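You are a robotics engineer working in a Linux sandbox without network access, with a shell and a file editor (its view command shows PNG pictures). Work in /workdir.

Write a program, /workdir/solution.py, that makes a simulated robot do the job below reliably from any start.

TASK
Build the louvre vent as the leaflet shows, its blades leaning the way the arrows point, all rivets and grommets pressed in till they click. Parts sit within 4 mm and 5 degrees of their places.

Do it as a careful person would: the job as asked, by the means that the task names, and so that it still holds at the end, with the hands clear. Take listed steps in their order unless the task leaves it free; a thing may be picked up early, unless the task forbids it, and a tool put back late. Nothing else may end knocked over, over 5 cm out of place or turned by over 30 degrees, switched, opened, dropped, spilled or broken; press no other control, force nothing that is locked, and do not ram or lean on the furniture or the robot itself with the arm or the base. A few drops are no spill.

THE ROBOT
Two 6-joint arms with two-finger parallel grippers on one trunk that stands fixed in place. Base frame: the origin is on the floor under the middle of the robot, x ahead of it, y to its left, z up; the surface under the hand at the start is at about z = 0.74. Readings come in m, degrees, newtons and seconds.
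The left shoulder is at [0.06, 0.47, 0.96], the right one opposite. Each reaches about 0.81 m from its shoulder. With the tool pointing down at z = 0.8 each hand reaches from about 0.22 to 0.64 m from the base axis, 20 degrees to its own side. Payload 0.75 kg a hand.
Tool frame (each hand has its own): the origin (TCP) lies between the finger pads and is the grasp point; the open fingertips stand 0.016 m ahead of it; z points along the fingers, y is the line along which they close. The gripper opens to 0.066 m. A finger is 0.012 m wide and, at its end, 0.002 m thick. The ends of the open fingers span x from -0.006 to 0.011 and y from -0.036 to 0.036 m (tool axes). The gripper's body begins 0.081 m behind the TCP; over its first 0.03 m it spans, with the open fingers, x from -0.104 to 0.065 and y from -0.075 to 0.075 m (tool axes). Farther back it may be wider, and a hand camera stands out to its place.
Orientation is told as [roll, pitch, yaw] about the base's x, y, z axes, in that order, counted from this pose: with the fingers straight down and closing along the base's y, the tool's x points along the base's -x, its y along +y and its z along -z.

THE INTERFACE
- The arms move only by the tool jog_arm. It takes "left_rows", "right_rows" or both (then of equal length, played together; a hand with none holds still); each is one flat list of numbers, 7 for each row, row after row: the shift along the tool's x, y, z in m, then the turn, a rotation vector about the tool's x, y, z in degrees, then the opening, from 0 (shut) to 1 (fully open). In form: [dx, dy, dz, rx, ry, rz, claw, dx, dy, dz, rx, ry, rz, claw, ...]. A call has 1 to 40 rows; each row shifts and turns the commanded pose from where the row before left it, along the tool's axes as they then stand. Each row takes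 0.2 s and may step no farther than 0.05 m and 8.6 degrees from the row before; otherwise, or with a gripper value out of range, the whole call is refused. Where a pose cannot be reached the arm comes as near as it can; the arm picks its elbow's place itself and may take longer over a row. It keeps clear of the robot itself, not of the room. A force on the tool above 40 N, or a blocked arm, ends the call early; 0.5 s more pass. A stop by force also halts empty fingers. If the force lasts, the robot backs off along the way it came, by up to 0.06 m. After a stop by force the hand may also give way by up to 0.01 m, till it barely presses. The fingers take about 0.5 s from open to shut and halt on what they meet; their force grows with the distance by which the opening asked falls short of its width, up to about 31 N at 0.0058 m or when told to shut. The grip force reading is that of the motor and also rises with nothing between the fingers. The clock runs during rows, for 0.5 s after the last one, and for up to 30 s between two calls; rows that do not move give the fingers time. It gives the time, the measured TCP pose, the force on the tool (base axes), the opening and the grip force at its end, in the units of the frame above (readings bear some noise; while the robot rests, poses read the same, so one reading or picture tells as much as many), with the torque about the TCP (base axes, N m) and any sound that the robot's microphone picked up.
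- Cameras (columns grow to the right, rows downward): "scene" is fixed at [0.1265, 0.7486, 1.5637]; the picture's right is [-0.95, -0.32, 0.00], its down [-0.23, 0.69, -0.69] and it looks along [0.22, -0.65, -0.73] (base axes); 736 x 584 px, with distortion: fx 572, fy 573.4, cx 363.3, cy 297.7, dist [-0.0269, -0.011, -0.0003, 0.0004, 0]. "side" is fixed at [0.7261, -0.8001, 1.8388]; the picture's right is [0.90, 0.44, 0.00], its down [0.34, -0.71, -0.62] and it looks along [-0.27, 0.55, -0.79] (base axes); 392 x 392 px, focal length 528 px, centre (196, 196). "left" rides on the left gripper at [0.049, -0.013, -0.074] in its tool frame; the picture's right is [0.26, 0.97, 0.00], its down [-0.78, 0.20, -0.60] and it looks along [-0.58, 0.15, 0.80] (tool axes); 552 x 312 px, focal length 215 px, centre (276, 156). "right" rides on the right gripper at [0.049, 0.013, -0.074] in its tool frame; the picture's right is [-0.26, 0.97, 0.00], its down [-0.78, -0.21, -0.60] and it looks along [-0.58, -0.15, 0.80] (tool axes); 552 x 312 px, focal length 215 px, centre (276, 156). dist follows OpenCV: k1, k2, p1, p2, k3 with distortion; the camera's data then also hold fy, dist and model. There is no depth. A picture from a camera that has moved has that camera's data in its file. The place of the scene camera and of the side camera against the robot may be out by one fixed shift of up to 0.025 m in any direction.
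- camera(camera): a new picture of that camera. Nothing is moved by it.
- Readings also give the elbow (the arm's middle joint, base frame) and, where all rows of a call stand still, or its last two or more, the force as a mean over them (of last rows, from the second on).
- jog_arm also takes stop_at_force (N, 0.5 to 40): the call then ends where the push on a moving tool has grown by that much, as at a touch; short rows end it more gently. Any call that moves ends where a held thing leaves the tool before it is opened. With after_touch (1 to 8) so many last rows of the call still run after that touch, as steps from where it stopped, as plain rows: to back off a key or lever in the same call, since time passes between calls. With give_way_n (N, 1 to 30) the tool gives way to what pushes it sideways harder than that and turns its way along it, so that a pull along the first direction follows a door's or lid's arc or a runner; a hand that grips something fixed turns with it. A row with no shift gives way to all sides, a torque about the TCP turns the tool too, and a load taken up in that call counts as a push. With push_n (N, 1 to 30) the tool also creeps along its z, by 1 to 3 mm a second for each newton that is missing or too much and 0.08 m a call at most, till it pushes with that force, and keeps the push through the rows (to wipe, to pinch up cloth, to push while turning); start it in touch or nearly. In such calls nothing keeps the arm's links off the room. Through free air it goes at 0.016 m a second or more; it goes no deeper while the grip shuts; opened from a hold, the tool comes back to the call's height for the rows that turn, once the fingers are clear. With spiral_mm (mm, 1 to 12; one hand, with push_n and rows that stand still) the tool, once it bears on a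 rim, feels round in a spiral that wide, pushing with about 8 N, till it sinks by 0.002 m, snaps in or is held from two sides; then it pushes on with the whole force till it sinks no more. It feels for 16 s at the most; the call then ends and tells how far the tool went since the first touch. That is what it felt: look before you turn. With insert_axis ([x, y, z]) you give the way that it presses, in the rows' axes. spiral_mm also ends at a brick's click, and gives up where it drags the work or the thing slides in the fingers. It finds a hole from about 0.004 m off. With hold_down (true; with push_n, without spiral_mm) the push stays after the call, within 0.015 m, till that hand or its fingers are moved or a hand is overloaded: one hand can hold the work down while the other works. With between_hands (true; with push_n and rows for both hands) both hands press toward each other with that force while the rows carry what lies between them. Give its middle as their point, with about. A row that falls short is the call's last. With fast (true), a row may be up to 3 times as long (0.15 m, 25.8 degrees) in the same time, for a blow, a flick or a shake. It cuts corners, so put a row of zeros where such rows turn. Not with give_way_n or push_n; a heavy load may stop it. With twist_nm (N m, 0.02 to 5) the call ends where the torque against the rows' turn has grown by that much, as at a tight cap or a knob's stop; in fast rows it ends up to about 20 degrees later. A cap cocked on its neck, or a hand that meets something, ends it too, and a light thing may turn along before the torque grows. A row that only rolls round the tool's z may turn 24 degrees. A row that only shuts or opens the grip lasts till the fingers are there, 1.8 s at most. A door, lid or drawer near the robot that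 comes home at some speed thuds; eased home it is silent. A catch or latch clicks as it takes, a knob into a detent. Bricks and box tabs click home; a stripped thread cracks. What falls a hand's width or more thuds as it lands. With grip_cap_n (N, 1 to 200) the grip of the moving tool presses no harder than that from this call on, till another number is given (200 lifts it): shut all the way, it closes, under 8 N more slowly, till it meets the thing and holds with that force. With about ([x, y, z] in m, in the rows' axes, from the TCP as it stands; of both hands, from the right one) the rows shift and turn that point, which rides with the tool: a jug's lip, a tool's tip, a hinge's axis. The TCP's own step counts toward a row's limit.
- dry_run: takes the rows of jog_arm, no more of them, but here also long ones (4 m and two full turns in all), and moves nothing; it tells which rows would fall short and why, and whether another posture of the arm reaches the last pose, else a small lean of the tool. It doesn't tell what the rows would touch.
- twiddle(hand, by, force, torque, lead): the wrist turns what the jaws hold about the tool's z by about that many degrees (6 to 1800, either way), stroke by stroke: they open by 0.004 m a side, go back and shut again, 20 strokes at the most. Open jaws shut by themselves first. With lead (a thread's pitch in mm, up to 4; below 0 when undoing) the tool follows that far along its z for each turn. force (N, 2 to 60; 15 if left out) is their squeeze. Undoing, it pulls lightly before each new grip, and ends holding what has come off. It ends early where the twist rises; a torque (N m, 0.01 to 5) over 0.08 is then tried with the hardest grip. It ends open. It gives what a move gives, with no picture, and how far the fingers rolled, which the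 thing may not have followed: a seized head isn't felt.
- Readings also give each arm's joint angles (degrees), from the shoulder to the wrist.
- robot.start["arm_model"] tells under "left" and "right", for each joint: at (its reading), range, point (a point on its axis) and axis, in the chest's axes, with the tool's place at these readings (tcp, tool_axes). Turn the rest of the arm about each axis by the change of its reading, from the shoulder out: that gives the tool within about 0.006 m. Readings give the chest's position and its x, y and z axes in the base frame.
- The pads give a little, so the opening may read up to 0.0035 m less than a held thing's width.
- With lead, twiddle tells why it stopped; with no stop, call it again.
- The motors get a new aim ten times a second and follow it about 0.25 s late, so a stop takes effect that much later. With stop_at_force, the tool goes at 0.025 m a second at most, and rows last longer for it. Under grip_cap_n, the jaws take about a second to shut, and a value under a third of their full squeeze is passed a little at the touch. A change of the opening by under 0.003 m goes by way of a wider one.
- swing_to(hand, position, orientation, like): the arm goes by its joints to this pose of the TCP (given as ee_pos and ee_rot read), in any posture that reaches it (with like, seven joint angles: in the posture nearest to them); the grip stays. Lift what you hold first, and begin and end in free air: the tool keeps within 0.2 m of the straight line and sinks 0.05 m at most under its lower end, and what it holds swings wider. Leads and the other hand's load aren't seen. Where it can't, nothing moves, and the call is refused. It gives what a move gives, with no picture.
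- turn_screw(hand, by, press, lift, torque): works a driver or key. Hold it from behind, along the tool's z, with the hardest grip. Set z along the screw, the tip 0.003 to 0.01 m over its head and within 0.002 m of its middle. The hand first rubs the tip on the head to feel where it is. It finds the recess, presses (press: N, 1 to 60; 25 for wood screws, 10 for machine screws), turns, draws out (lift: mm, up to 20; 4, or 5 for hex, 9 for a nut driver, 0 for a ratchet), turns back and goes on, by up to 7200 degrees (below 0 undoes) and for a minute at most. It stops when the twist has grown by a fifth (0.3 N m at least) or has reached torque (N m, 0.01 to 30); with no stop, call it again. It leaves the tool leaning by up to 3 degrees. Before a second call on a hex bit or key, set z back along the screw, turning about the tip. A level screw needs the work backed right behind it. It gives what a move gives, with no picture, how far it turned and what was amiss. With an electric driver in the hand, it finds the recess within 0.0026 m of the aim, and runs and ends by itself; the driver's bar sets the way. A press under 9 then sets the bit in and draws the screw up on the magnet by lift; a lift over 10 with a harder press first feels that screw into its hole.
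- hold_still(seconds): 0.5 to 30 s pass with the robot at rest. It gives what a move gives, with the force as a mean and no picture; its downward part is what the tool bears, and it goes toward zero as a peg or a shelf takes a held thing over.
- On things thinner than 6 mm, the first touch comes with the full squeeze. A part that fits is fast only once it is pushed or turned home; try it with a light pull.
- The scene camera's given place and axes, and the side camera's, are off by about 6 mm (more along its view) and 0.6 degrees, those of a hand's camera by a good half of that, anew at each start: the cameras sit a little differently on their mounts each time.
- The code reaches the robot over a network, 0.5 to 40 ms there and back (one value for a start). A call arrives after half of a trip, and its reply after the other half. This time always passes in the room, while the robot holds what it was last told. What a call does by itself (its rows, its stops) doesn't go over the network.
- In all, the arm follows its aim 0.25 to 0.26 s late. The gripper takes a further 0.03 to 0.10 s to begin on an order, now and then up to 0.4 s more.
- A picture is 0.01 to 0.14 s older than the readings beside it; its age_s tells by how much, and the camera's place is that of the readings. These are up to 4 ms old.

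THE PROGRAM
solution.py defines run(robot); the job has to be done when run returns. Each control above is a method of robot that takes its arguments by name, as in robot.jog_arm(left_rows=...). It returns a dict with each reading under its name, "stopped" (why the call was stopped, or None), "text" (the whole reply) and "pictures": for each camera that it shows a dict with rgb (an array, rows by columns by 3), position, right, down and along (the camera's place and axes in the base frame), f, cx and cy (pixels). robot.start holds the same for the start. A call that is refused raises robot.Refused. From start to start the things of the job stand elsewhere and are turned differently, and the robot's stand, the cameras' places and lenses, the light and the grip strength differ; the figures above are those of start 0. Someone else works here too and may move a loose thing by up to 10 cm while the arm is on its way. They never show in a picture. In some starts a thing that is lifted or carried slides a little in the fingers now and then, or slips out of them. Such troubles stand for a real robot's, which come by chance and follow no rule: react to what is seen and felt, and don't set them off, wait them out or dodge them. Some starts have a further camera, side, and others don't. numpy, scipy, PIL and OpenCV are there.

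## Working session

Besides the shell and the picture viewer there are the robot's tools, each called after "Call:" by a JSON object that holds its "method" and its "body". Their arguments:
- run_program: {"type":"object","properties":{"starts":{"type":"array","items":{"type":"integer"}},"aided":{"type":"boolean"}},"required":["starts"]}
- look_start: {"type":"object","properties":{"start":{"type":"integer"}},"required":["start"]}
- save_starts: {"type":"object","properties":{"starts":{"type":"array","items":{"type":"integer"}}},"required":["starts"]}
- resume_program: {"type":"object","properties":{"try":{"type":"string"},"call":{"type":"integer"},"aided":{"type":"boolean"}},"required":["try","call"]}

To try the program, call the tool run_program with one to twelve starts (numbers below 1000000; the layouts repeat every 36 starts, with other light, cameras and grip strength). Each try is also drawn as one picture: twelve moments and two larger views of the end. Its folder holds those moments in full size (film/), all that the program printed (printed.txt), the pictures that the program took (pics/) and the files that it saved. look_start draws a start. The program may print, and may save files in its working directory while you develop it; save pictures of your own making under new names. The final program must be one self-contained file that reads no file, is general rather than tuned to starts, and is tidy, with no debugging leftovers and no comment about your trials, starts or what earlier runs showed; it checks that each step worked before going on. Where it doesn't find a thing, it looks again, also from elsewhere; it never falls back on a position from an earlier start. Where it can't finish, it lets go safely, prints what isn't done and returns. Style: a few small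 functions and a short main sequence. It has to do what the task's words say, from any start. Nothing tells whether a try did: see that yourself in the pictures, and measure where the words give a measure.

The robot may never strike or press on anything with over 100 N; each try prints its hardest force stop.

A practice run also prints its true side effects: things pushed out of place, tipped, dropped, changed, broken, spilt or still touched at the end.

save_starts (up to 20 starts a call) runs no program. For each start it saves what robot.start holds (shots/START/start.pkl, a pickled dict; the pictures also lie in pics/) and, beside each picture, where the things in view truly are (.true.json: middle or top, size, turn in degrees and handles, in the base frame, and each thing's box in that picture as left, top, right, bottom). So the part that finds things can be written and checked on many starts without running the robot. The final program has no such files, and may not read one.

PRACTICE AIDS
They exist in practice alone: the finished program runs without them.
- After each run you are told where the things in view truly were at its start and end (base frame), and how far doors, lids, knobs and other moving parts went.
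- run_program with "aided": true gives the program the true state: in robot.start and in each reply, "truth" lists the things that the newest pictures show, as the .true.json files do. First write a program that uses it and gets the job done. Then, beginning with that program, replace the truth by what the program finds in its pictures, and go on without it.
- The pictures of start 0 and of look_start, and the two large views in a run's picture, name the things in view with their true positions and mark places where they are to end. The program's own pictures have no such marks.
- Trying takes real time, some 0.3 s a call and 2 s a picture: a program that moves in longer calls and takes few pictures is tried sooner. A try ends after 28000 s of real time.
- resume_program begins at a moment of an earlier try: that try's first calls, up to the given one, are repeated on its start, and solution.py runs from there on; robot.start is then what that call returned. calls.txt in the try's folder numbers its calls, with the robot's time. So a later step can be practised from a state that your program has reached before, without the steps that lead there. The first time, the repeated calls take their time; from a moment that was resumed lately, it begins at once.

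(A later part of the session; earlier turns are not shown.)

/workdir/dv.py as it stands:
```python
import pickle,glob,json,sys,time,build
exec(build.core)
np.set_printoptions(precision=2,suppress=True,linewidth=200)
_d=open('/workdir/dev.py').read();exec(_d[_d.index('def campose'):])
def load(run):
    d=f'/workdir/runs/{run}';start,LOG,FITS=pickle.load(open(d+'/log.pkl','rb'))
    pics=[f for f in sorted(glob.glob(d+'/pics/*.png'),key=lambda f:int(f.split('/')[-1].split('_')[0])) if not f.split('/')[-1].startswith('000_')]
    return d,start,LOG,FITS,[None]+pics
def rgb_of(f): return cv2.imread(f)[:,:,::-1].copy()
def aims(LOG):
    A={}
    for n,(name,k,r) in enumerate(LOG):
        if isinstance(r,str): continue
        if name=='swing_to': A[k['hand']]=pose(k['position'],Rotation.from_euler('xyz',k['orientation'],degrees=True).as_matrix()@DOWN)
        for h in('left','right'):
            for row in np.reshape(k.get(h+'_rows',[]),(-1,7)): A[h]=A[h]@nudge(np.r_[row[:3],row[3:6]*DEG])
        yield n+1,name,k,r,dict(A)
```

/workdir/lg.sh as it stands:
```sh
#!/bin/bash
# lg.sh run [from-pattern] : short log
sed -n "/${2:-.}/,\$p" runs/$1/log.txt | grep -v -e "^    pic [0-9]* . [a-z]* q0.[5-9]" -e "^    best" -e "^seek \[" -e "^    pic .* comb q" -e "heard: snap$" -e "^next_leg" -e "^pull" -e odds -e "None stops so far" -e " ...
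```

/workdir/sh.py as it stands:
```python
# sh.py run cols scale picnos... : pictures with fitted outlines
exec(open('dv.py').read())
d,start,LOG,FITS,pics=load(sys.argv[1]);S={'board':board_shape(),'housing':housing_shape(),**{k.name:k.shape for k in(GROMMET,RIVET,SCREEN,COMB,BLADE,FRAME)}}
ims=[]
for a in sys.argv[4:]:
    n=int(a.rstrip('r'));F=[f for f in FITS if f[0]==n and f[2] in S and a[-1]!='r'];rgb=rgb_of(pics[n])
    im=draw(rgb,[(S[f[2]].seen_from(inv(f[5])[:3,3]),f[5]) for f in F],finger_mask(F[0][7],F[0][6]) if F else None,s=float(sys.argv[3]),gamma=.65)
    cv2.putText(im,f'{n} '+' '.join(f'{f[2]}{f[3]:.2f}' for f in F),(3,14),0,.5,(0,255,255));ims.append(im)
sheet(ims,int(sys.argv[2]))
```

View /workdir/tmp/a.png

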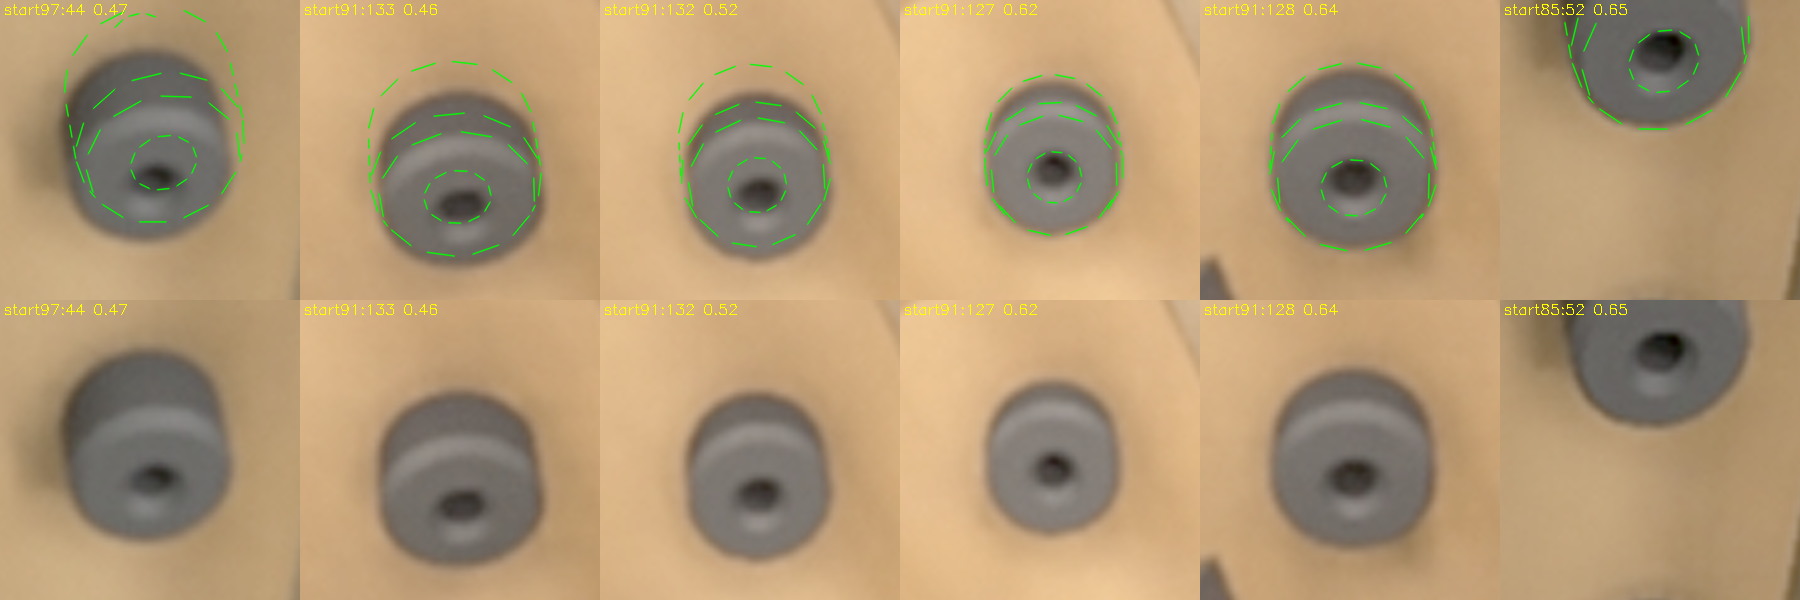

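```bash
cd /workdir; export OMP_NUM_THREADS=1 OPENBLAS_NUM_THREADS=1; sed -n 56,100p runs/015_start91/log.txt | cut -c1-150; python3 sh.py 015_start91 2 1.6 19r 21r 22r 23r
```

```text
next_move -> [call 41 t153] rivet left cost 10.0 lean 50>50 from [ 71.8 212.9  11.9] to [-150.   189.9   14. ] final True
next_move -> [call 41 t153] rivet left cost 10.0 lean 50>50 from [ 71.8 212.9  11.9] to [-150.   189.9   14. ] final True
    pic 19 l all q0.72 [-0.3 -0.7 -1.   0.  -0.4  0. ]
take_hold -> [call 43 t161] False rivet opening 24.9 err [-49.    0.1 -38.8   0.   -0.2  -0.5] q [ 31.3  54.7  57.7  27.8  23.5 -44.9]
TROUBLE [call 43 t161] pick the rivet is not where it was
PRINT the rivet is not where it was; that was attempt 1
recover [call 43 t161] 
    pic 20 r all q0.74 [ 2.1  0.9 -0.5  0.4 -0.1  0.1]
    pic 20 r housing q0.74 [-0.   0.   0.1 -0.  -0.   0. ]
seek [call 48 t181] rivet
    pic 21 l all q0.72 [-0.9  0.6  0.2  0.1 -0.1 -0. ]
    pic 22 l all q0.71 [-0.7  1.4  0.7 -0.1  0.1 -0.3]
    pic 23 l all q0.72 [-1.1  0.7  0.3  0.2 -0.  -0.2]
    pic 24 l all q0.70 [-0.9  1.5  0.4 -0.   0.2 -0.4]
    pic 25 r all q0.72 [ 1.   0.3 -0.  -0.1 -0.3 -0. ]
    pic 26 l all q0.72 [-1.   0.4  0.1  0.1  0.  -0.1]
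    pic 27 r all q0.70 [ 1.4  1.7 -0.2 -0.   0.2  0.1]
    pic 28 r all q0.60/0.61 [-1.8 -1.1 -0.5  0.1  0.1  0.2]
    pic 29 l all q0.72 [-1.   0.3  1.  -0.  -0.   0.1]
    pic 30 l all q0.69 [-0.6  1.2  0.3 -0.  -0.  -0. ]
    pic 31 l all q0.69 [-1.4  1.8  2.3 -0.4  0.  -0.3]
    pic 32 r all q0.72 [-0.2  1.3 -0.  -0.   0.1  0.1]
    pic 33 l all q0.70 [-0.8  1.1  0.6 -0.1  0.  -0.1]
    best pic 33 q0.53 (array([701.7,  75.4, 747.9]), array([ 0.9, -0.3, -0. ]), 160)
    pic 34 l all q0.65 [-1.5  1.7  2.2 -0.4 -0.  -0.3]
    pic 35 r all q0.71 [-0.7 -0.9  1.6  0.  -0.6  0.1]
    pic 36 r all q0.71 [-0.7 -1.9 -0.3  0.  -0.   0.2]
    pic 37 r all q0.70 [ 0.3 -1.  -1.6 -0.4 -0.1 -0.1]
    pic 38 r all q0.65 [-1.7 -1.1  4.6  0.2 -0.4  0.2]
    pic 39 r all q0.65 [0.1 0.2 1.  0.2 0.1 0. ]
    pic 40 r all q0.63 [-1.9 -0.2  3.2  0.4  0.4  0.1]
    pic 41 r all q0.64 [-0.7 -0.1  0.3  0.1  0.1  0.1]
    pic 42 r all q0.65 [-0.6 -0.4  2.4  0.3  0.2  0. ]
    pic 43 r all q0.64 [-0.8 -0.2  0.2  0.   0.2  0. ]
    pic 44 r all q0.72 [-0.1 -1.3 -3.1 -0.2  0.2  0. ]
    pic 45 r all q0.66 [-1.  -0.8  3.2  0.1 -0.5  0.1]
    pic 46 r all q0.66 [-2.3 -0.5  3.2  0.3  0.4  0.1]
    pic 47 r all q0.64 [-0.  -0.1  2.4  0.4  0.1  0.1]
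    pic 48 r all q0.63 [-0.5 -0.3  1.2  0.1  0.5  0.1]
    pic 49 r all q0.65 [-0.  -0.6  1.8  0.2  0.1 -0. ]
    pic 50 r all q0.63 [-0.2  0.   1.5  0.3 -0.1  0.1]
seek -> [call 117 t435] [[72.0, 213.0, -252.0, 1.0, 0]]
TROUBLE [call 117 t435] bring the rivet was not found
PRINT the rivet was not found; that was attempt 2
recover [call 117 t435] 
```

View /workdir/tmp/a.png

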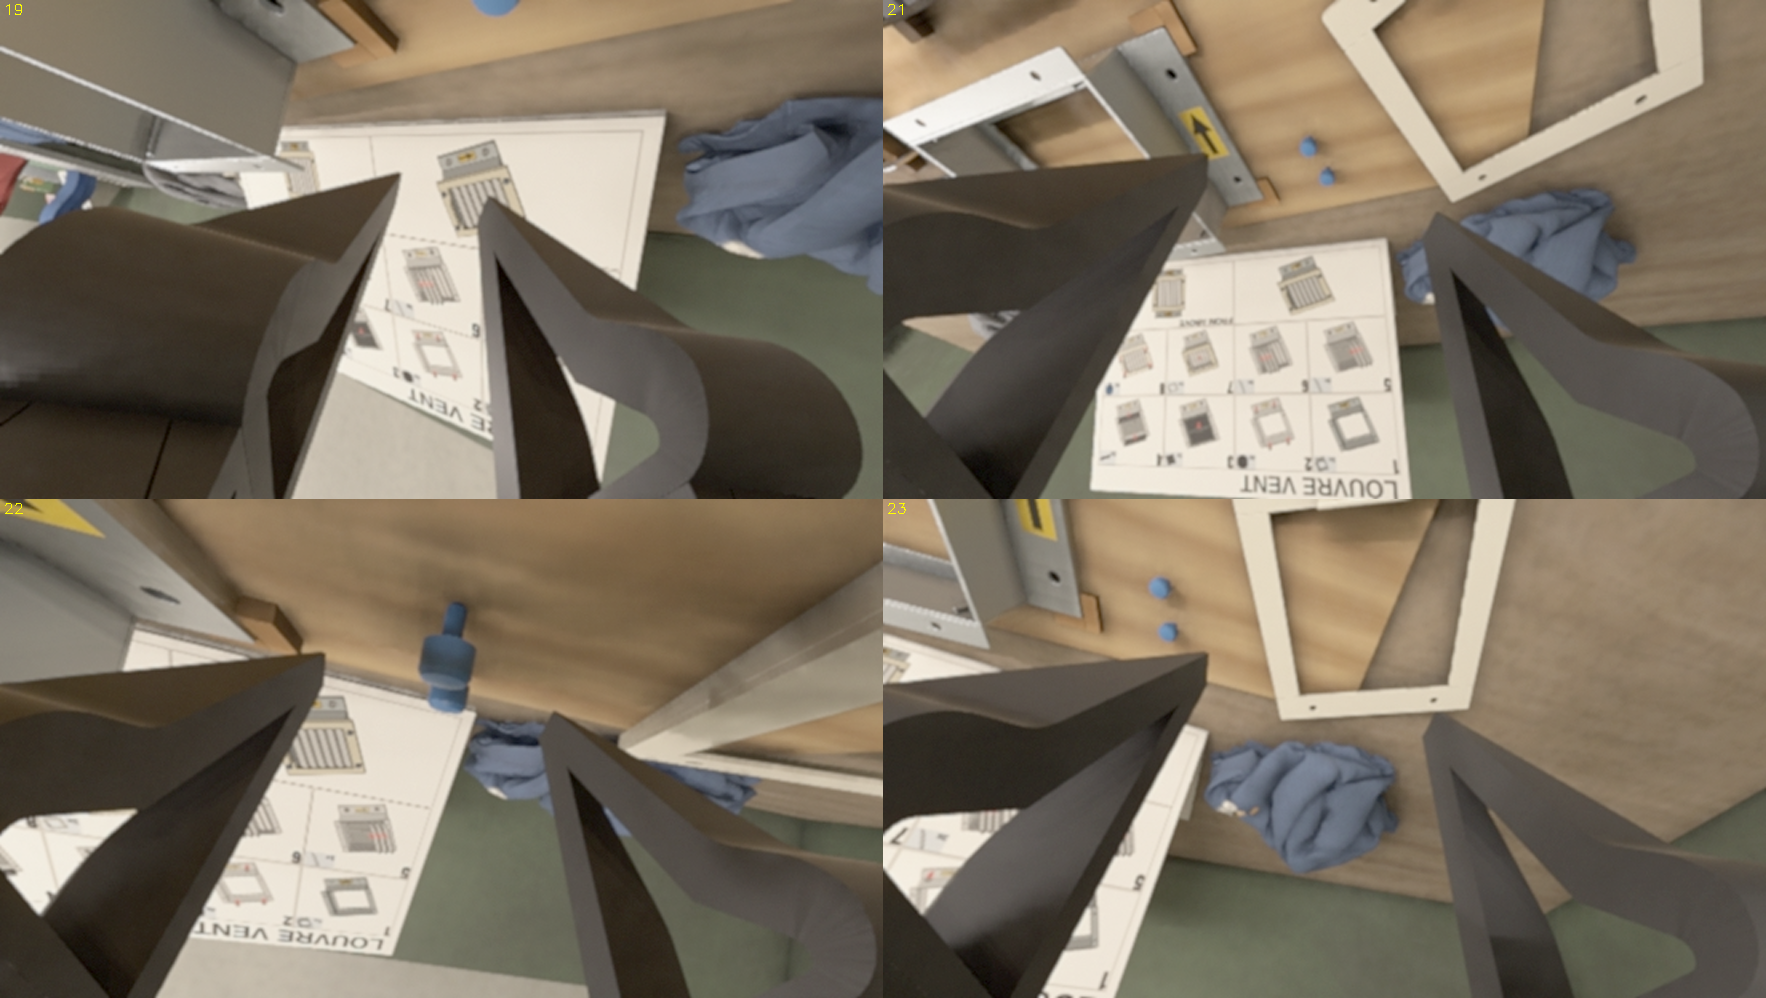

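```bash
cd /workdir; export OMP_NUM_THREADS=1 OPENBLAS_NUM_THREADS=1; ./lg.sh 015_start75 | awk '/^next_move.*frame/{p=1} p' | tail -n +12 | head -80
```

```text
 sitlag 1.1
sits [872 t1491] True frame [-0.1 0.5 0.5 -0.3 0.1 0]
next_move [872 t1491] rivet left cost 3.0 lean 30>30 from [-149.9 190.3 14.1] to [94 -62 12] final True
take_hold [880 t1513] True rivet opening 13.1 err [0.1 0.9 -0.2 0.1 -0.2 -0.1]
cramped [883 t1522] False [1.2 0.4 -0.5 0.3 -0.5 -0.2]
 lined [889 t1530] [0 0.2 -0.7 -0.1 -0.1 0.2]
 at 7 lag 2.9 [0.6 -0.2 2.8 -0.3 -0.4 0.1] F [1 -1 3]
 at 7 lag 1.5 [-0.3 -0.7 1.5 -0.2 -0.3 -0.3] F [-4 5 3]
 at 3 lag 5.9 [0.7 -0.7 5.8 -0.3 -0.6 0.1] F [-3 3 2]
 at 3 lag 5.7 [0.8 -0.8 5.6 -0.3 -0.5 0.2] F [-5 5 6]
cramped [895 t1536] False [1.5 0.3 -1 0.2 -1.1 -0.2]
 lined [902 t1545] [0.1 0.5 -1.7 0.1 0 0.1] aside [-0.4 0.3]
 at 7 lag 2.1 [0.6 0.4 2.1 0.1 -0.2 0] F [-7 7 2]
 at 3 lag 6.0 [0.7 0.3 6 0.1 -0.2 0.1] F [-2 3 6]
 at 3 lag 5.8 [1.8 -0.8 5.7 -0.2 -0.6 0.1] F [2 -2 11]
cramped [907 t1550] False [2 0.1 -1.4 0.1 -1.7 -0.1]
 lined [910 t1554] [0.4 -0.7 1.1 0 -0.2 0] aside [0.1 -0.7]
 at 7 lag 1.2 [-0.4 0.2 1.2 0 0.1 0.1] F [0 -1 4]
 at 3 lag 5.2 [0.5 -0.7 5.1 -0.4 -0.2 -0.1] F [-3 2 6]
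 at 3 lag 5.1 [0.8 -1 5.1 -0.4 -0.4 0] F [0 -1 11]
cramped [915 t1559] False [2.6 0.1 -1.8 0.1 -2.8 -0.1]
 lined [918 t1562] [0.2 0.2 -0.6 -0.2 0 -0.1] aside [0.5 0.7]
 at 7 lag 1.0 [0.3 0.1 1 -0.2 0.1 0.2] F [-2 1 5]
 at 3 lag 4.9 [0.2 0 4.9 0.2 -0.4 -0.2] F [-2 3 6]
 at 3 lag 4.7 [1 -1 4.6 -0.6 -0.4 -0.2] F [1 -1 12]
cramped [923 t1568] False [3.1 0 -2.1 0 -3.8 -0.1]
 lined [926 t1571] [-0.7 0.2 -0.5 0 0.3 0] aside [-1 -0.2]
 at 7 lag 1.0 [1 0.1 1 -0.3 -0.3 0.1] F [1 0 5]
 at 3 lag 4.8 [1.8 -0.7 4.8 -0.1 -0.2 0.1] F [-4 5 3]
 at 3 lag 4.9 [2.7 -1.9 4.8 -0.6 -0.6 0.1] F [2 -1 11]
cramped [931 t1576] False [3.5 -0.1 -2.3 0 -5.3 -0.1]
 lined [936 t1582] [0.7 -0.6 -0.8 0 0.2 0] aside [0.9 -0.6]
 at 7 lag 0.9 [0.3 -0.1 0.8 -0.2 -0.2 0.1] F [1 -1 4]
 at 3 lag 5.0 [2.5 -1.5 4.9 -0.2 -0.5 0] F [-7 7 1]
 at 3 lag 4.9 [2.5 -1.8 4.7 -0.4 -0.8 0] F [3 -4 10]
cramped [941 t1588] False [4.3 -0.1 -2.4 0 -7 -0.1]
 lined [944 t1591] [-0.4 1.3 1.2 0 0 0.3] aside [-0.3 1.2]
 at 7 lag 2.7 [0.3 0.4 2.6 -0.2 -0.3 0.1] F [-1 0 3]
 at 3 lag 4.7 [1.8 -0.5 4.7 -0.1 -0.5 0] F [-6 4 4]
 at 3 lag 4.5 [1.8 -0.7 4.4 -0.3 -0.5 0] F [0 1 8]
cramped [949 t1596] False [4.7 -0.1 -2.7 0 -7.5 -0.1]
 lined [952 t1600] [-0.1 -1.1 0.8 0 -0.2 0.1] aside [-0.6 -1.2]
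 at 7 lag 2.4 [-0.3 0.6 2.4 -0.1 -0.1 0] F [-1 1 4]
 at 3 lag 4.8 [1.2 -0.7 4.7 -0.5 -0.6 0.1] F [-3 2 2]
 at 3 lag 4.6 [1.3 -0.8 4.5 -0.4 -0.7 0] F [2 -1 8]
cramped [957 t1605] False [4.9 -0.1 -2.9 0 -7.8 -0.1]
 lined [961 t1610] [1.5 0.5 0.8 -0.1 0.1 0.1] aside [1.3 0.5]
 at 7 lag 1.0 [1 0.9 -0.4 0.2 0 0.1] F [1 1 3]
 at 3 lag 3.9 [1.4 0 3.8 -0.1 -0.4 0.2] F [1 -1 5]
 at 3 lag 3.8 [1.3 -0.1 3.7 -0.3 -0.3 -0.2] F [2 -1 9]
cramped [966 t1615] True [5 -0.1 -3 0.1 -7.8 -0.1]
TROUBLE [966 t1615] put the rivet has slid between the fingers
PRINT the rivet has slid between the fingers; that was attempt 1
recover [966 t1615] 
put_back [966 t1615] 
next_move [981 t1647] rivet left cost 4.4 lean 41>40 from [-149.6 190.1 13.8] to [94 -62 12] final True
 pic 341 l rivet q0.12 [0 0 0 0 0 0]
take_hold [983 t1656] False rivet opening 23.8 err [-35.6 -4.1 -43.3 -0.1 0.4 -0.6]
TROUBLE [983 t1656] pick the rivet is not where it was
PRINT the rivet is not where it was; that was attempt 2
recover [983 t1656] 
seek [993 t1688] [[-152.0, 147.0, 7.0, 0.0, 85]]
next_move [993 t1688] rivet left cost 30.5 lean 33>30 from [-151.5 147.1 7.2] to [10 290 7.3] final False
 pic 346 l rivet q0.44 [0 0 0 0 0 0]
take_hold [995 t1721] False rivet opening 24.1 err [26.3 14.1 -44.9 0.2 -0.1 -0.1]
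TROUBLE [995 t1721] pick the rivet is not where it was
PRINT the rivet is not where it was; that was attempt 3
recover [995 t1721] 
seek [1005 t1752] [[-152.0, 147.0, 7.0, 0.0, 74]]
next_move [1005 t1752] rivet left cost 32.5 lean 47>45 from [-151.6 147.3 7.2] to [10 290 7.3] final False
 !1017 t1803.7 stopped in row 5 (left hand): the force on the tool passed its limit at 44 N (the readings are from after the stop); the commanded pose is now the measured
TROUBLE [1017 t1804] take_hold the left arm was stopped
PRINT the left arm was stopped; that was attempt 4
recover [1017 t1804] 
next_move [1023 t1818] rivet left cost 31.2 lean 33>30 from [-151.6 148.4 8.8] to [10 290 7.3] final False
take_hold [1031 t1862] True rivet opening 13.3 err [0.8 0.7 -1.2 -0.1 0.1 0.2]
cramped [1034 t1869] False [1.4 0.7 -1.8 0 -1 0.1]
 lined [1036 t1871] [0.3 0 -0.8 0.5 -0.3 0.1]
 at 0 lag 0.5 [0.5 0.2 -0.3 0.1 -0.1 -0.3] F [1 -1 2]
 sitlag 1.2
```

```bash
cd /workdir; ./lg.sh 015_start74 | grep -v "^cramped\|sitlag" | head -110
```

```text
orient [9 t19] housing 0
seek [17 t50] [[52.0, 359.0, -3.0, 1.0, -89]]
orient [19 t62] frame -90
seek [45 t148] [[-96.0, 346.0, 12.0, 1.0, 0], [-71.0, 289.0, 12.0, 1.0, 0], [-240.0, 33.0, 12.0, 1.0, 0], [-80.0, 486.0, -3.0, -1.0, 0]]
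next_move [45 t148] rivet left cost 0.4 lean 10>10 from [-96.5 345.5 11.7] to [-150 189.9 14] final True
next_move [45 t148] rivet left cost 0.4 lean 10>10 from [-96.5 345.5 11.7] to [-150 189.9 14] final True
take_hold [51 t158] True rivet opening 13.4 err [-0.6 -0.6 -0.6 0.1 -0.2 0.3]
 lined [57 t168] [0.5 0.1 -1.1 0.1 -0.2 0.1]
 at 7 lag 0.5 [-0.6 0.4 -1.6 0.1 0.1 0.1] F [1 -1 3]
 at 3 lag 0.9 [0.8 -0.9 -0.7 -0.3 -0.2 0] F [-2 1 2]
 at 0 lag 0.3 [-0.3 0.2 -0.7 0 0.1 0] F [-1 -1 3]
sits [64 t175] True rivet [-0.7 -0.1 0 -0.1 -0.2 0]
next_move [64 t175] rivet left cost 0.5 lean 10>10 from [-71.4 288.8 11.9] to [-150 244.9 14] final True
next_move [64 t175] rivet left cost 0.5 lean 10>10 from [-71.4 288.8 11.9] to [-150 244.9 14] final True
take_hold [70 t185] True rivet opening 13.8 err [-0.1 0.2 -0.8 -0.1 0.1 0.1]
 lined [77 t195] [-0.1 0 -0.2 0.2 0 -0.3]
 at 7 lag 0.5 [-0.1 0.7 -0.7 0.1 -0.1 -0.2] F [1 -1 2]
 at 3 lag 0.8 [-1 0.2 0.2 0 0.1 0] F [-2 1 2]
 at 0 lag 0.5 [0.4 0.4 0.3 0.1 -0.1 0.2] F [-3 1 2]
sits [84 t203] True rivet [0.1 -0.2 0.3 0 0 0]
next_move [84 t203] rivet left cost 1.2 lean 10>10 from [-239.6 32.8 12.2] to [-150 299.9 14] final True
next_move [84 t203] rivet left cost 1.2 lean 10>10 from [-239.6 32.8 12.2] to [-150 299.9 14] final True
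take_hold [90 t214] True rivet opening 13.6 err [-0.5 0 -0.1 0 -0.4 0]
 lined [97 t228] [0.6 -0.4 -0.6 -0.1 0 -0.1]
 at 7 lag 0.5 [-0.6 -0.3 -0.5 0 0.1 -0.2] F [1 0 3]
 at 3 lag 0.6 [-0.6 -0.3 -0.5 0 0.2 0] F [1 0 2]
 at 0 lag 0.6 [-0.7 0.2 -0.9 0 0.4 0.1] F [1 0 4]
sits [104 t235] True rivet [-0.7 -0.3 -0.1 0 -0.3 0]
next_move [104 t235] rivet left cost 28.8 lean 45>45 from [-79.8 486.1 -2.5] to [-70 180 7.3] final False
next_move [104 t235] rivet left cost 28.8 lean 45>45 from [-79.8 486.1 -2.5] to [-70 180 7.3] final False
take_hold [111 t279] True rivet opening 13.7 err [-0.3 -0.1 0.3 0 0 -0.1]
TROUBLE [116 t293] put the left hand met something
PRINT the left hand met something; that was attempt 1
recover [116 t293] 
put_back [116 t293] 
next_move [131 t329] rivet left cost 32.3 lean 45>45 from [-80.3 486.5 -2] to [-70 180 7.3] final False
take_hold [138 t366] True rivet opening 13.6 err [-0.2 -0.3 -0.7 0.1 -0.2 0.1]
TROUBLE [143 t380] put the left hand met something
PRINT the left hand met something; that was attempt 2
recover [143 t380] 
put_back [143 t380] 
next_move [158 t416] rivet left cost 34.9 lean 45>45 from [-79.9 485.7 -1.3] to [-70 180 7.3] final False
take_hold [165 t449] True rivet opening 13.6 err [-0.5 0.3 0.7 0 -0.1 -0.1]
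TROUBLE [171 t465] put the left hand met something
PRINT the left hand met something; that was attempt 3
recover [171 t465] 
put_back [171 t465] 
next_move [188 t504] rivet left cost 38.4 lean 51>40 from [-79.5 485.8 -0.6] to [-70 180 7.3] final False
take_hold [196 t540] True rivet opening 13.6 err [0 0.9 0.2 0 -0.1 -0.3]
 lined [203 t556] [-0.1 0.2 -0.4 -0.1 0.2 -0.2]
 at 0 lag 0.6 [-0.6 0.5 -0.1 0 0.1 -0.3] F [1 0 2]
sits [208 t562] True rivet [0.2 0 -0.7 0.4 0.1 0]
next_move [208 t562] rivet left cost 12.1 lean 42>50 from [-69.8 180.7 7.2] to [-150 354.9 14] final True
take_hold [219 t603] True rivet opening 13.7 err [-0.1 -0.2 -0.5 0 0 0.1]
 lined [225 t616] [0.7 0.3 0.8 -0.2 0 -0.2]
 at 7 lag 4.7 [0.1 1.7 4.6 0.5 0.2 -0.1] F [-4 2 13]
 at 7 lag 3.9 [-0.2 1.8 3.8 0.5 0.3 -0.1] F [-1 4 15]
 lined [229 t619] [-0.6 0.6 0.9 -0.2 0.3 -0.3] aside [-0.4 0.3]
 at 7 lag 4.1 [-0.1 0.9 4.1 0.2 -0.1 -0.1] F [-8 1 12]
 at 7 lag 4.1 [0.1 0.8 4.1 0.2 -0.1 -0.1] F [-6 2 14]
 lined [235 t626] [-0.1 -0.4 -0.8 0.2 0.2 -0.2] aside [0.1 -0.7]
 at 7 lag 4.6 [0.4 0.3 4.6 0.2 -0.1 -0.2] F [-4 0 13]
 at 7 lag 4.5 [0.6 0.5 4.5 -0.1 -0.1 -0.2] F [-4 0 14]
 lined [240 t631] [0.4 0.4 0.5 0 0.1 -0.3] aside [0.5 0.7]
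 at 7 lag 4.3 [1.7 -0.3 4.2 -0.2 -0.3 0] F [-5 0 13]
 at 7 lag 4.1 [1.6 -0.1 4.1 0.2 -0.3 0.1] F [1 0 14]
 lined [246 t638] [-0.5 -0.4 0.3 0.1 0 0.1] aside [-1 -0.2]
 at 7 lag 4.3 [0.7 0.6 4.3 0.2 -0.2 -0.3] F [0 0 12]
 at 7 lag 3.9 [0.2 0.6 3.8 0.3 0 0] F [-4 1 16]
 lined [254 t647] [0.7 0.2 0.3 0.1 0 0] aside [0.9 -0.6]
 at 7 lag 3.7 [1.1 0.4 3.6 0 -0.2 0] F [-6 1 10]
 at 7 lag 3.3 [0.5 0.4 3.3 0.1 -0.1 0.1] F [5 0 14]
 lined [260 t654] [-0.6 1.3 0.3 0.1 0.2 0] aside [-0.3 1.2]
 at 7 lag 3.6 [0.5 -0.1 3.6 -0.1 -0.3 0] F [-2 1 11]
 at 7 lag 3.5 [0.6 -0.1 3.5 -0.1 -0.3 0] F [-1 1 13]
 lined [267 t661] [-1.2 -1.4 -1.4 0.1 0.1 0] aside [-0.6 -1.2]
 at 7 lag 3.5 [0.1 0 3.4 0 -0.1 0] F [-3 0 8]
 at 7 lag 3.5 [0.2 0 3.4 0 -0.1 0] F [-4 0 10]
 lined [272 t666] [1.6 0.1 0.8 0 0 0.1] aside [1.3 0.5]
 at 7 lag 3.2 [-0.8 0.1 3.2 0 0.3 0] F [-5 1 8]
 at 7 lag 3.2 [-0.7 0.1 3.2 0 0.3 0] F [-5 1 11]
 lined [279 t674] [-2.3 0.5 0.3 -0.2 0 -0.2] aside [-1.4 0.6]
 at 7 lag 3.7 [0 0 3.7 0 0.1 -0.2] F [-7 2 10]
 at 7 lag 3.7 [0 -0.1 3.7 0 0.1 0] F [-3 0 12]
 lined [286 t681] [1.1 -1.6 -0.3 0 0 0] aside [0.7 -1.4]
 at 7 lag 3.7 [-0.1 -0.1 3.7 0.1 0.1 -0.1] F [-6 0 11]
 at 7 lag 3.6 [-0.1 -0.1 3.6 0 0.1 0] F [-4 0 12]
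TROUBLE [290 t684] put the rivet is not seen over its place
PRINT the rivet is not seen over its place; that was attempt 4
recover [290 t684] 
put_back [290 t684] 
next_move [304 t715] rivet left cost 15.2 lean 42>50 from [-69.6 180.7 7.7] to [-150 354.9 14] final True
take_hold [312 t754] True rivet opening 13.8 err [-0.9 -0.1 -0.7 0.2 -0.2 0.4]
 lined [318 t766] [0.2 0.5 0.1 0.1 -0.1 -0.4]
 at 7 lag 5.1 [2.1 0.2 5.1 0.1 -0.3 -0.2] F [-5 2 13]
 at 7 lag 4.9 [0.9 0.5 4.9 0.1 -0.1 -0.3] F [4 0 14]
 lined [324 t773] [-0.5 0.6 -0.1 -0.1 0 0] aside [-0.4 0.3]
 at 7 lag 4.2 [2.2 0.3 4.1 0.1 -0.1 0] F [-7 0 13]
 at 7 lag 4.1 [2.2 0.4 4 -0.2 -0.1 -0.3] F [2 0 14]
 lined [330 t780] [1 -0.3 0.1 0 -0.2 -0.2] aside [0.1 -0.7]
 at 7 lag 4.4 [1.1 0.5 4.4 0 0.1 -0.1] F [-6 2 14]
 at 7 lag 4.2 [1.2 0.4 4.2 0.1 0.1 0] F [2 -1 13]
 lined [336 t786] [0.1 1.2 -0.5 -0.2 0 0] aside [0.5 0.7]
 at 7 lag 4.5 [0.8 0.3 4.5 0 -0.2 0] F [-6 2 12]
 at 7 lag 4.3 [1 0.3 4.3 0 -0.2 0] F [0 1 13]
 lined [342 t792] [-1.2 0.3 0.9 0 0.2 -0.1] aside [-1 -0.2]
 at 7 lag 4.2 [1 0.2 4.2 0 0.2 -0.1] F [-7 2 13]
 at 7 lag 3.9 [0.1 0.2 3.8 0.2 0.3 0.1] F [3 0 13]
 lined [349 t800] [0.6 -1 -1.1 0 0.3 0.1] aside [0.9 -0.6]
 at 7 lag 3.9 [0.1 -0.4 3.9 0.1 0 0] F [0 -2 12]
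```

```bash
cd /workdir; export OMP_NUM_THREADS=1 OPENBLAS_NUM_THREADS=1; grep -n -A12 "call 219 " runs/015_start74/log.txt | cut -c1-200; grep -n -B6 "call 116 " runs/015_start74/log.txt | head -12| cut -c1-200; cat cl.py; python3 cl.py 015_start74 112 117; ls runs/015_start74 runs/015_start74/film
```

```text
199:take_hold -> [call 219 t603] True rivet opening 13.7 err [-0.1 -0.2 -0.5 -0.   0.   0.1] q [ 48.4  40.2 100.  -53.5  55.6 152.2]
200-    pic 62 l all q0.63 [-4.  -0.9  1.6 -0.1  0.1  0.1]
201-    pic 62 l board q0.63 [-0.4 -0.1 -0.4  0.  -0.  -0. ]
202-    pic 62 l rivet q0.64 [-0.4 -0.3 -0.2 -0.1  0.  -0. ]
203-cramped -> [call 222 t612] False [ 0.2  0.2 -0.4 -0.   0.1  0. ]
204-    pic 63 l all q0.60/0.66 [ 0.5  0.6 -0.1 -0.  -0.   0.1]
205-    pic 63 l board q0.60 [ 0.2  0.2 -0.  -0.  -0.   0. ]
206-    pic 63 l rivet q0.64 [-0.   0.   0.   0.1 -0.  -0. ]
207-  lined [call 225 t616] [ 0.7  0.3  0.8 -0.2  0.  -0.2] aside [0. 0.] waist -8
208-  at 7 lag 4.7 [ 0.1  1.7  4.6  0.5  0.2 -0.1] F [-4.  2. 13.]
209-  at 7 lag 3.9 [-0.2  1.8  3.8  0.5  0.3 -0.1] F [-1.  4. 15.]
210-cramped -> [call 228 t619] False [ 0.2  0.2 -0.4 -0.  -0.   0. ]
211-    pic 64 l all q0.61/0.66 [-0.5 -0.  -0.4  0.   0.  -0. ]
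124-    pic 38 l rivet q0.66 [ 0.3 -0.2 -0.6 -0.1 -0.1  0. ]
125-take_hold -> [call 111 t279] True rivet opening 13.7 err [-0.3 -0.1  0.3  0.  -0.  -0.1] q [-25.9  53.9  75.7  23.8  88.9  25.4]
126-    pic 39 l all q0.67 [-0.1 -0.9 -0.9  0.1 -0.1 -0.1]
127-    pic 39 l board q0.65 [-0.  0. -0.  0. -0. -0.]
128-    pic 39 l rivet q0.69 [ 0.1  0.  -0.2 -0.1 -0.  -0. ]
129-cramped -> [call 114 t290] False [-0.4 -0.   0.4 -0.  -0.1 -0.1]
130:TROUBLE [call 116 t293] put the left hand met something
131-PRINT the left hand met something; that was attempt 1
132:recover [call 116 t293] 
133:put_back [call 116 t293] 
exec(open('dv.py').read())
run,a,b=sys.argv[1],int(sys.argv[2]),int(sys.argv[3])
d,start,LOG,FITS,pics=load(run)
for n,name,k,r,A in aims(LOG):
    if a<=n<=b and name!='camera':
        h=k.get('hand') or ('left' if 'left_rows' in k else 'right');T=toolpose(h,r)
        extra=[l for l in r['text'].split('\n') if not l.startswith(('t:','left_','right_','chest','left joints','right joints'))]
        print(n,h[0],len(k.get(h+'_rows',[]))//7,round(r['t']),(T[:3,3]*1e3).round(),'z',T[:3,2].round(2),'wrist',(carry(T,-.2*Z)*1e3).round(),'op',round(r[h+'_opening']*1e3,1),'F',np.round(r[h+'_wrist_force']),np.round(r[h+'_joint angles']).astype(int),'el',np.round(np.array(r[h+'_elbow'])*1e3).astype(int),' '.join(extra)[-60:])
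112 l 6 281 [449. 569. 769.] z [-0.34 -0.62 -0.71] wrist [517. 692. 911.] op 13.7 F [ 6.  3. -2.] [-26  52   0  76  24  91  26] el [ 307  588 1096] 
113 l 39 290 [453. 247. 798.] z [ 0.35  0.61 -0.71] wrist [382. 125. 941.] op 13.7 F [-1.  2.  7.] [ 47  43   0  89 -45  71 132] el [ 229  294 1141] 
115 l 5 292 [458. 244. 795.] z [ 0.37  0.6  -0.71] wrist [383. 124. 936.] op 13.7 F [-11.  14.  23.] [ 47  44   0  88 -46  71 132] el [ 230  288 1135] 
116 l 4 293 [458. 243. 803.] z [ 0.38  0.6  -0.7 ] wrist [382. 123. 944.] op 13.7 F [-1. -1. -1.] [ 47  43   0  88 -46  71 132] el [ 228  285 1141] 
117 l 8 296 [458. 242. 855.] z [ 0.38  0.6  -0.7 ] wrist [382. 123. 996.] op 13.7 F [-0.  1.  0.] [ 47  36   0  88 -45  76 127] el [ 214  304 1167] 
runs/015_start74:
calls.txt
film
film.png
log.pkl
log.txt
pics
printed.txt
solution.py

runs/015_start74/film:
00_0s.png
01_35s.png
02_69s.png
03_99s.png
04_136s.png
05_175s.png
06_223s.png
07_306s.png
08_399s.png
09_560s.png
10_694s.png
11_842s.png
```

```bash
cd /workdir; export OMP_NUM_THREADS=1 OPENBLAS_NUM_THREADS=1; python3 sh.py 015_start74 2 1.7 39 63 60 63r; grep -n "pic 6[01] " runs/015_start74/log.txt;  python3 cl.py 015_start74 220 228
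```

```text
195:    pic 60 l all q0.63/0.62 [ 0.7  0.5 -0.2  0.  -0.2  0.3]
196:    pic 60 l rivet q0.69 [-0.7 -0.2  0.  -0.1 -0.  -0. ]
197:    pic 61 l all q0.68 [-1.2 -1.3 -0.5  0.2  0.1 -0.3]
198:    pic 61 l rivet q0.67 [-0.  -0.3 -0.  -0.1  0.  -0. ]
220 l 6 605 [444. 237. 791.] z [ 0.49  0.45 -0.75] wrist [346. 148. 941.] op 13.7 F [ 1. -1. -1.] [ 48  37   0 100 -52  57 150] el [ 211  300 1160] 
221 l 31 612 [387. 422. 810.] z [-0.73  0.2  -0.65] wrist [534. 382. 939.] op 13.7 F [ 2. -1. -2.] [11 44  0 86 -4 99 -4] el [ 308  424 1132] 
223 l 5 614 [381. 420. 796.] z [-0.74  0.2  -0.65] wrist [528. 380. 925.] op 13.7 F [-1. -0. -1.] [11 46  0 87 -3 97 -3] el [ 311  420 1128] 
225 l 4 616 [382. 422. 795.] z [-0.73  0.19 -0.65] wrist [529. 383. 925.] op 13.7 F [-1.  0. -1.] [10 46  0 87 -3 97 -4] el [ 308  424 1130] 
226 l 4 617 [382. 423. 790.] z [-0.74  0.2  -0.65] wrist [529. 383. 920.] op 13.5 F [-4.  2. 13.] [10 46  0 87 -4 96 -3] el [ 311  423 1125] 
227 l 3 618 [382. 423. 790.] z [-0.74  0.2  -0.65] wrist [529. 383. 919.] op 13.5 F [-1.  4. 15.] [10 46  0 87 -4 96 -3] el [ 313  425 1125] 
228 l 2 619 [381. 422. 794.] z [-0.74  0.2  -0.65] wrist [528. 382. 923.] op 13.7 F [ 5. -0. -3.] [11 46  0 87 -3 97 -4] el [ 310  422 1128] 
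```

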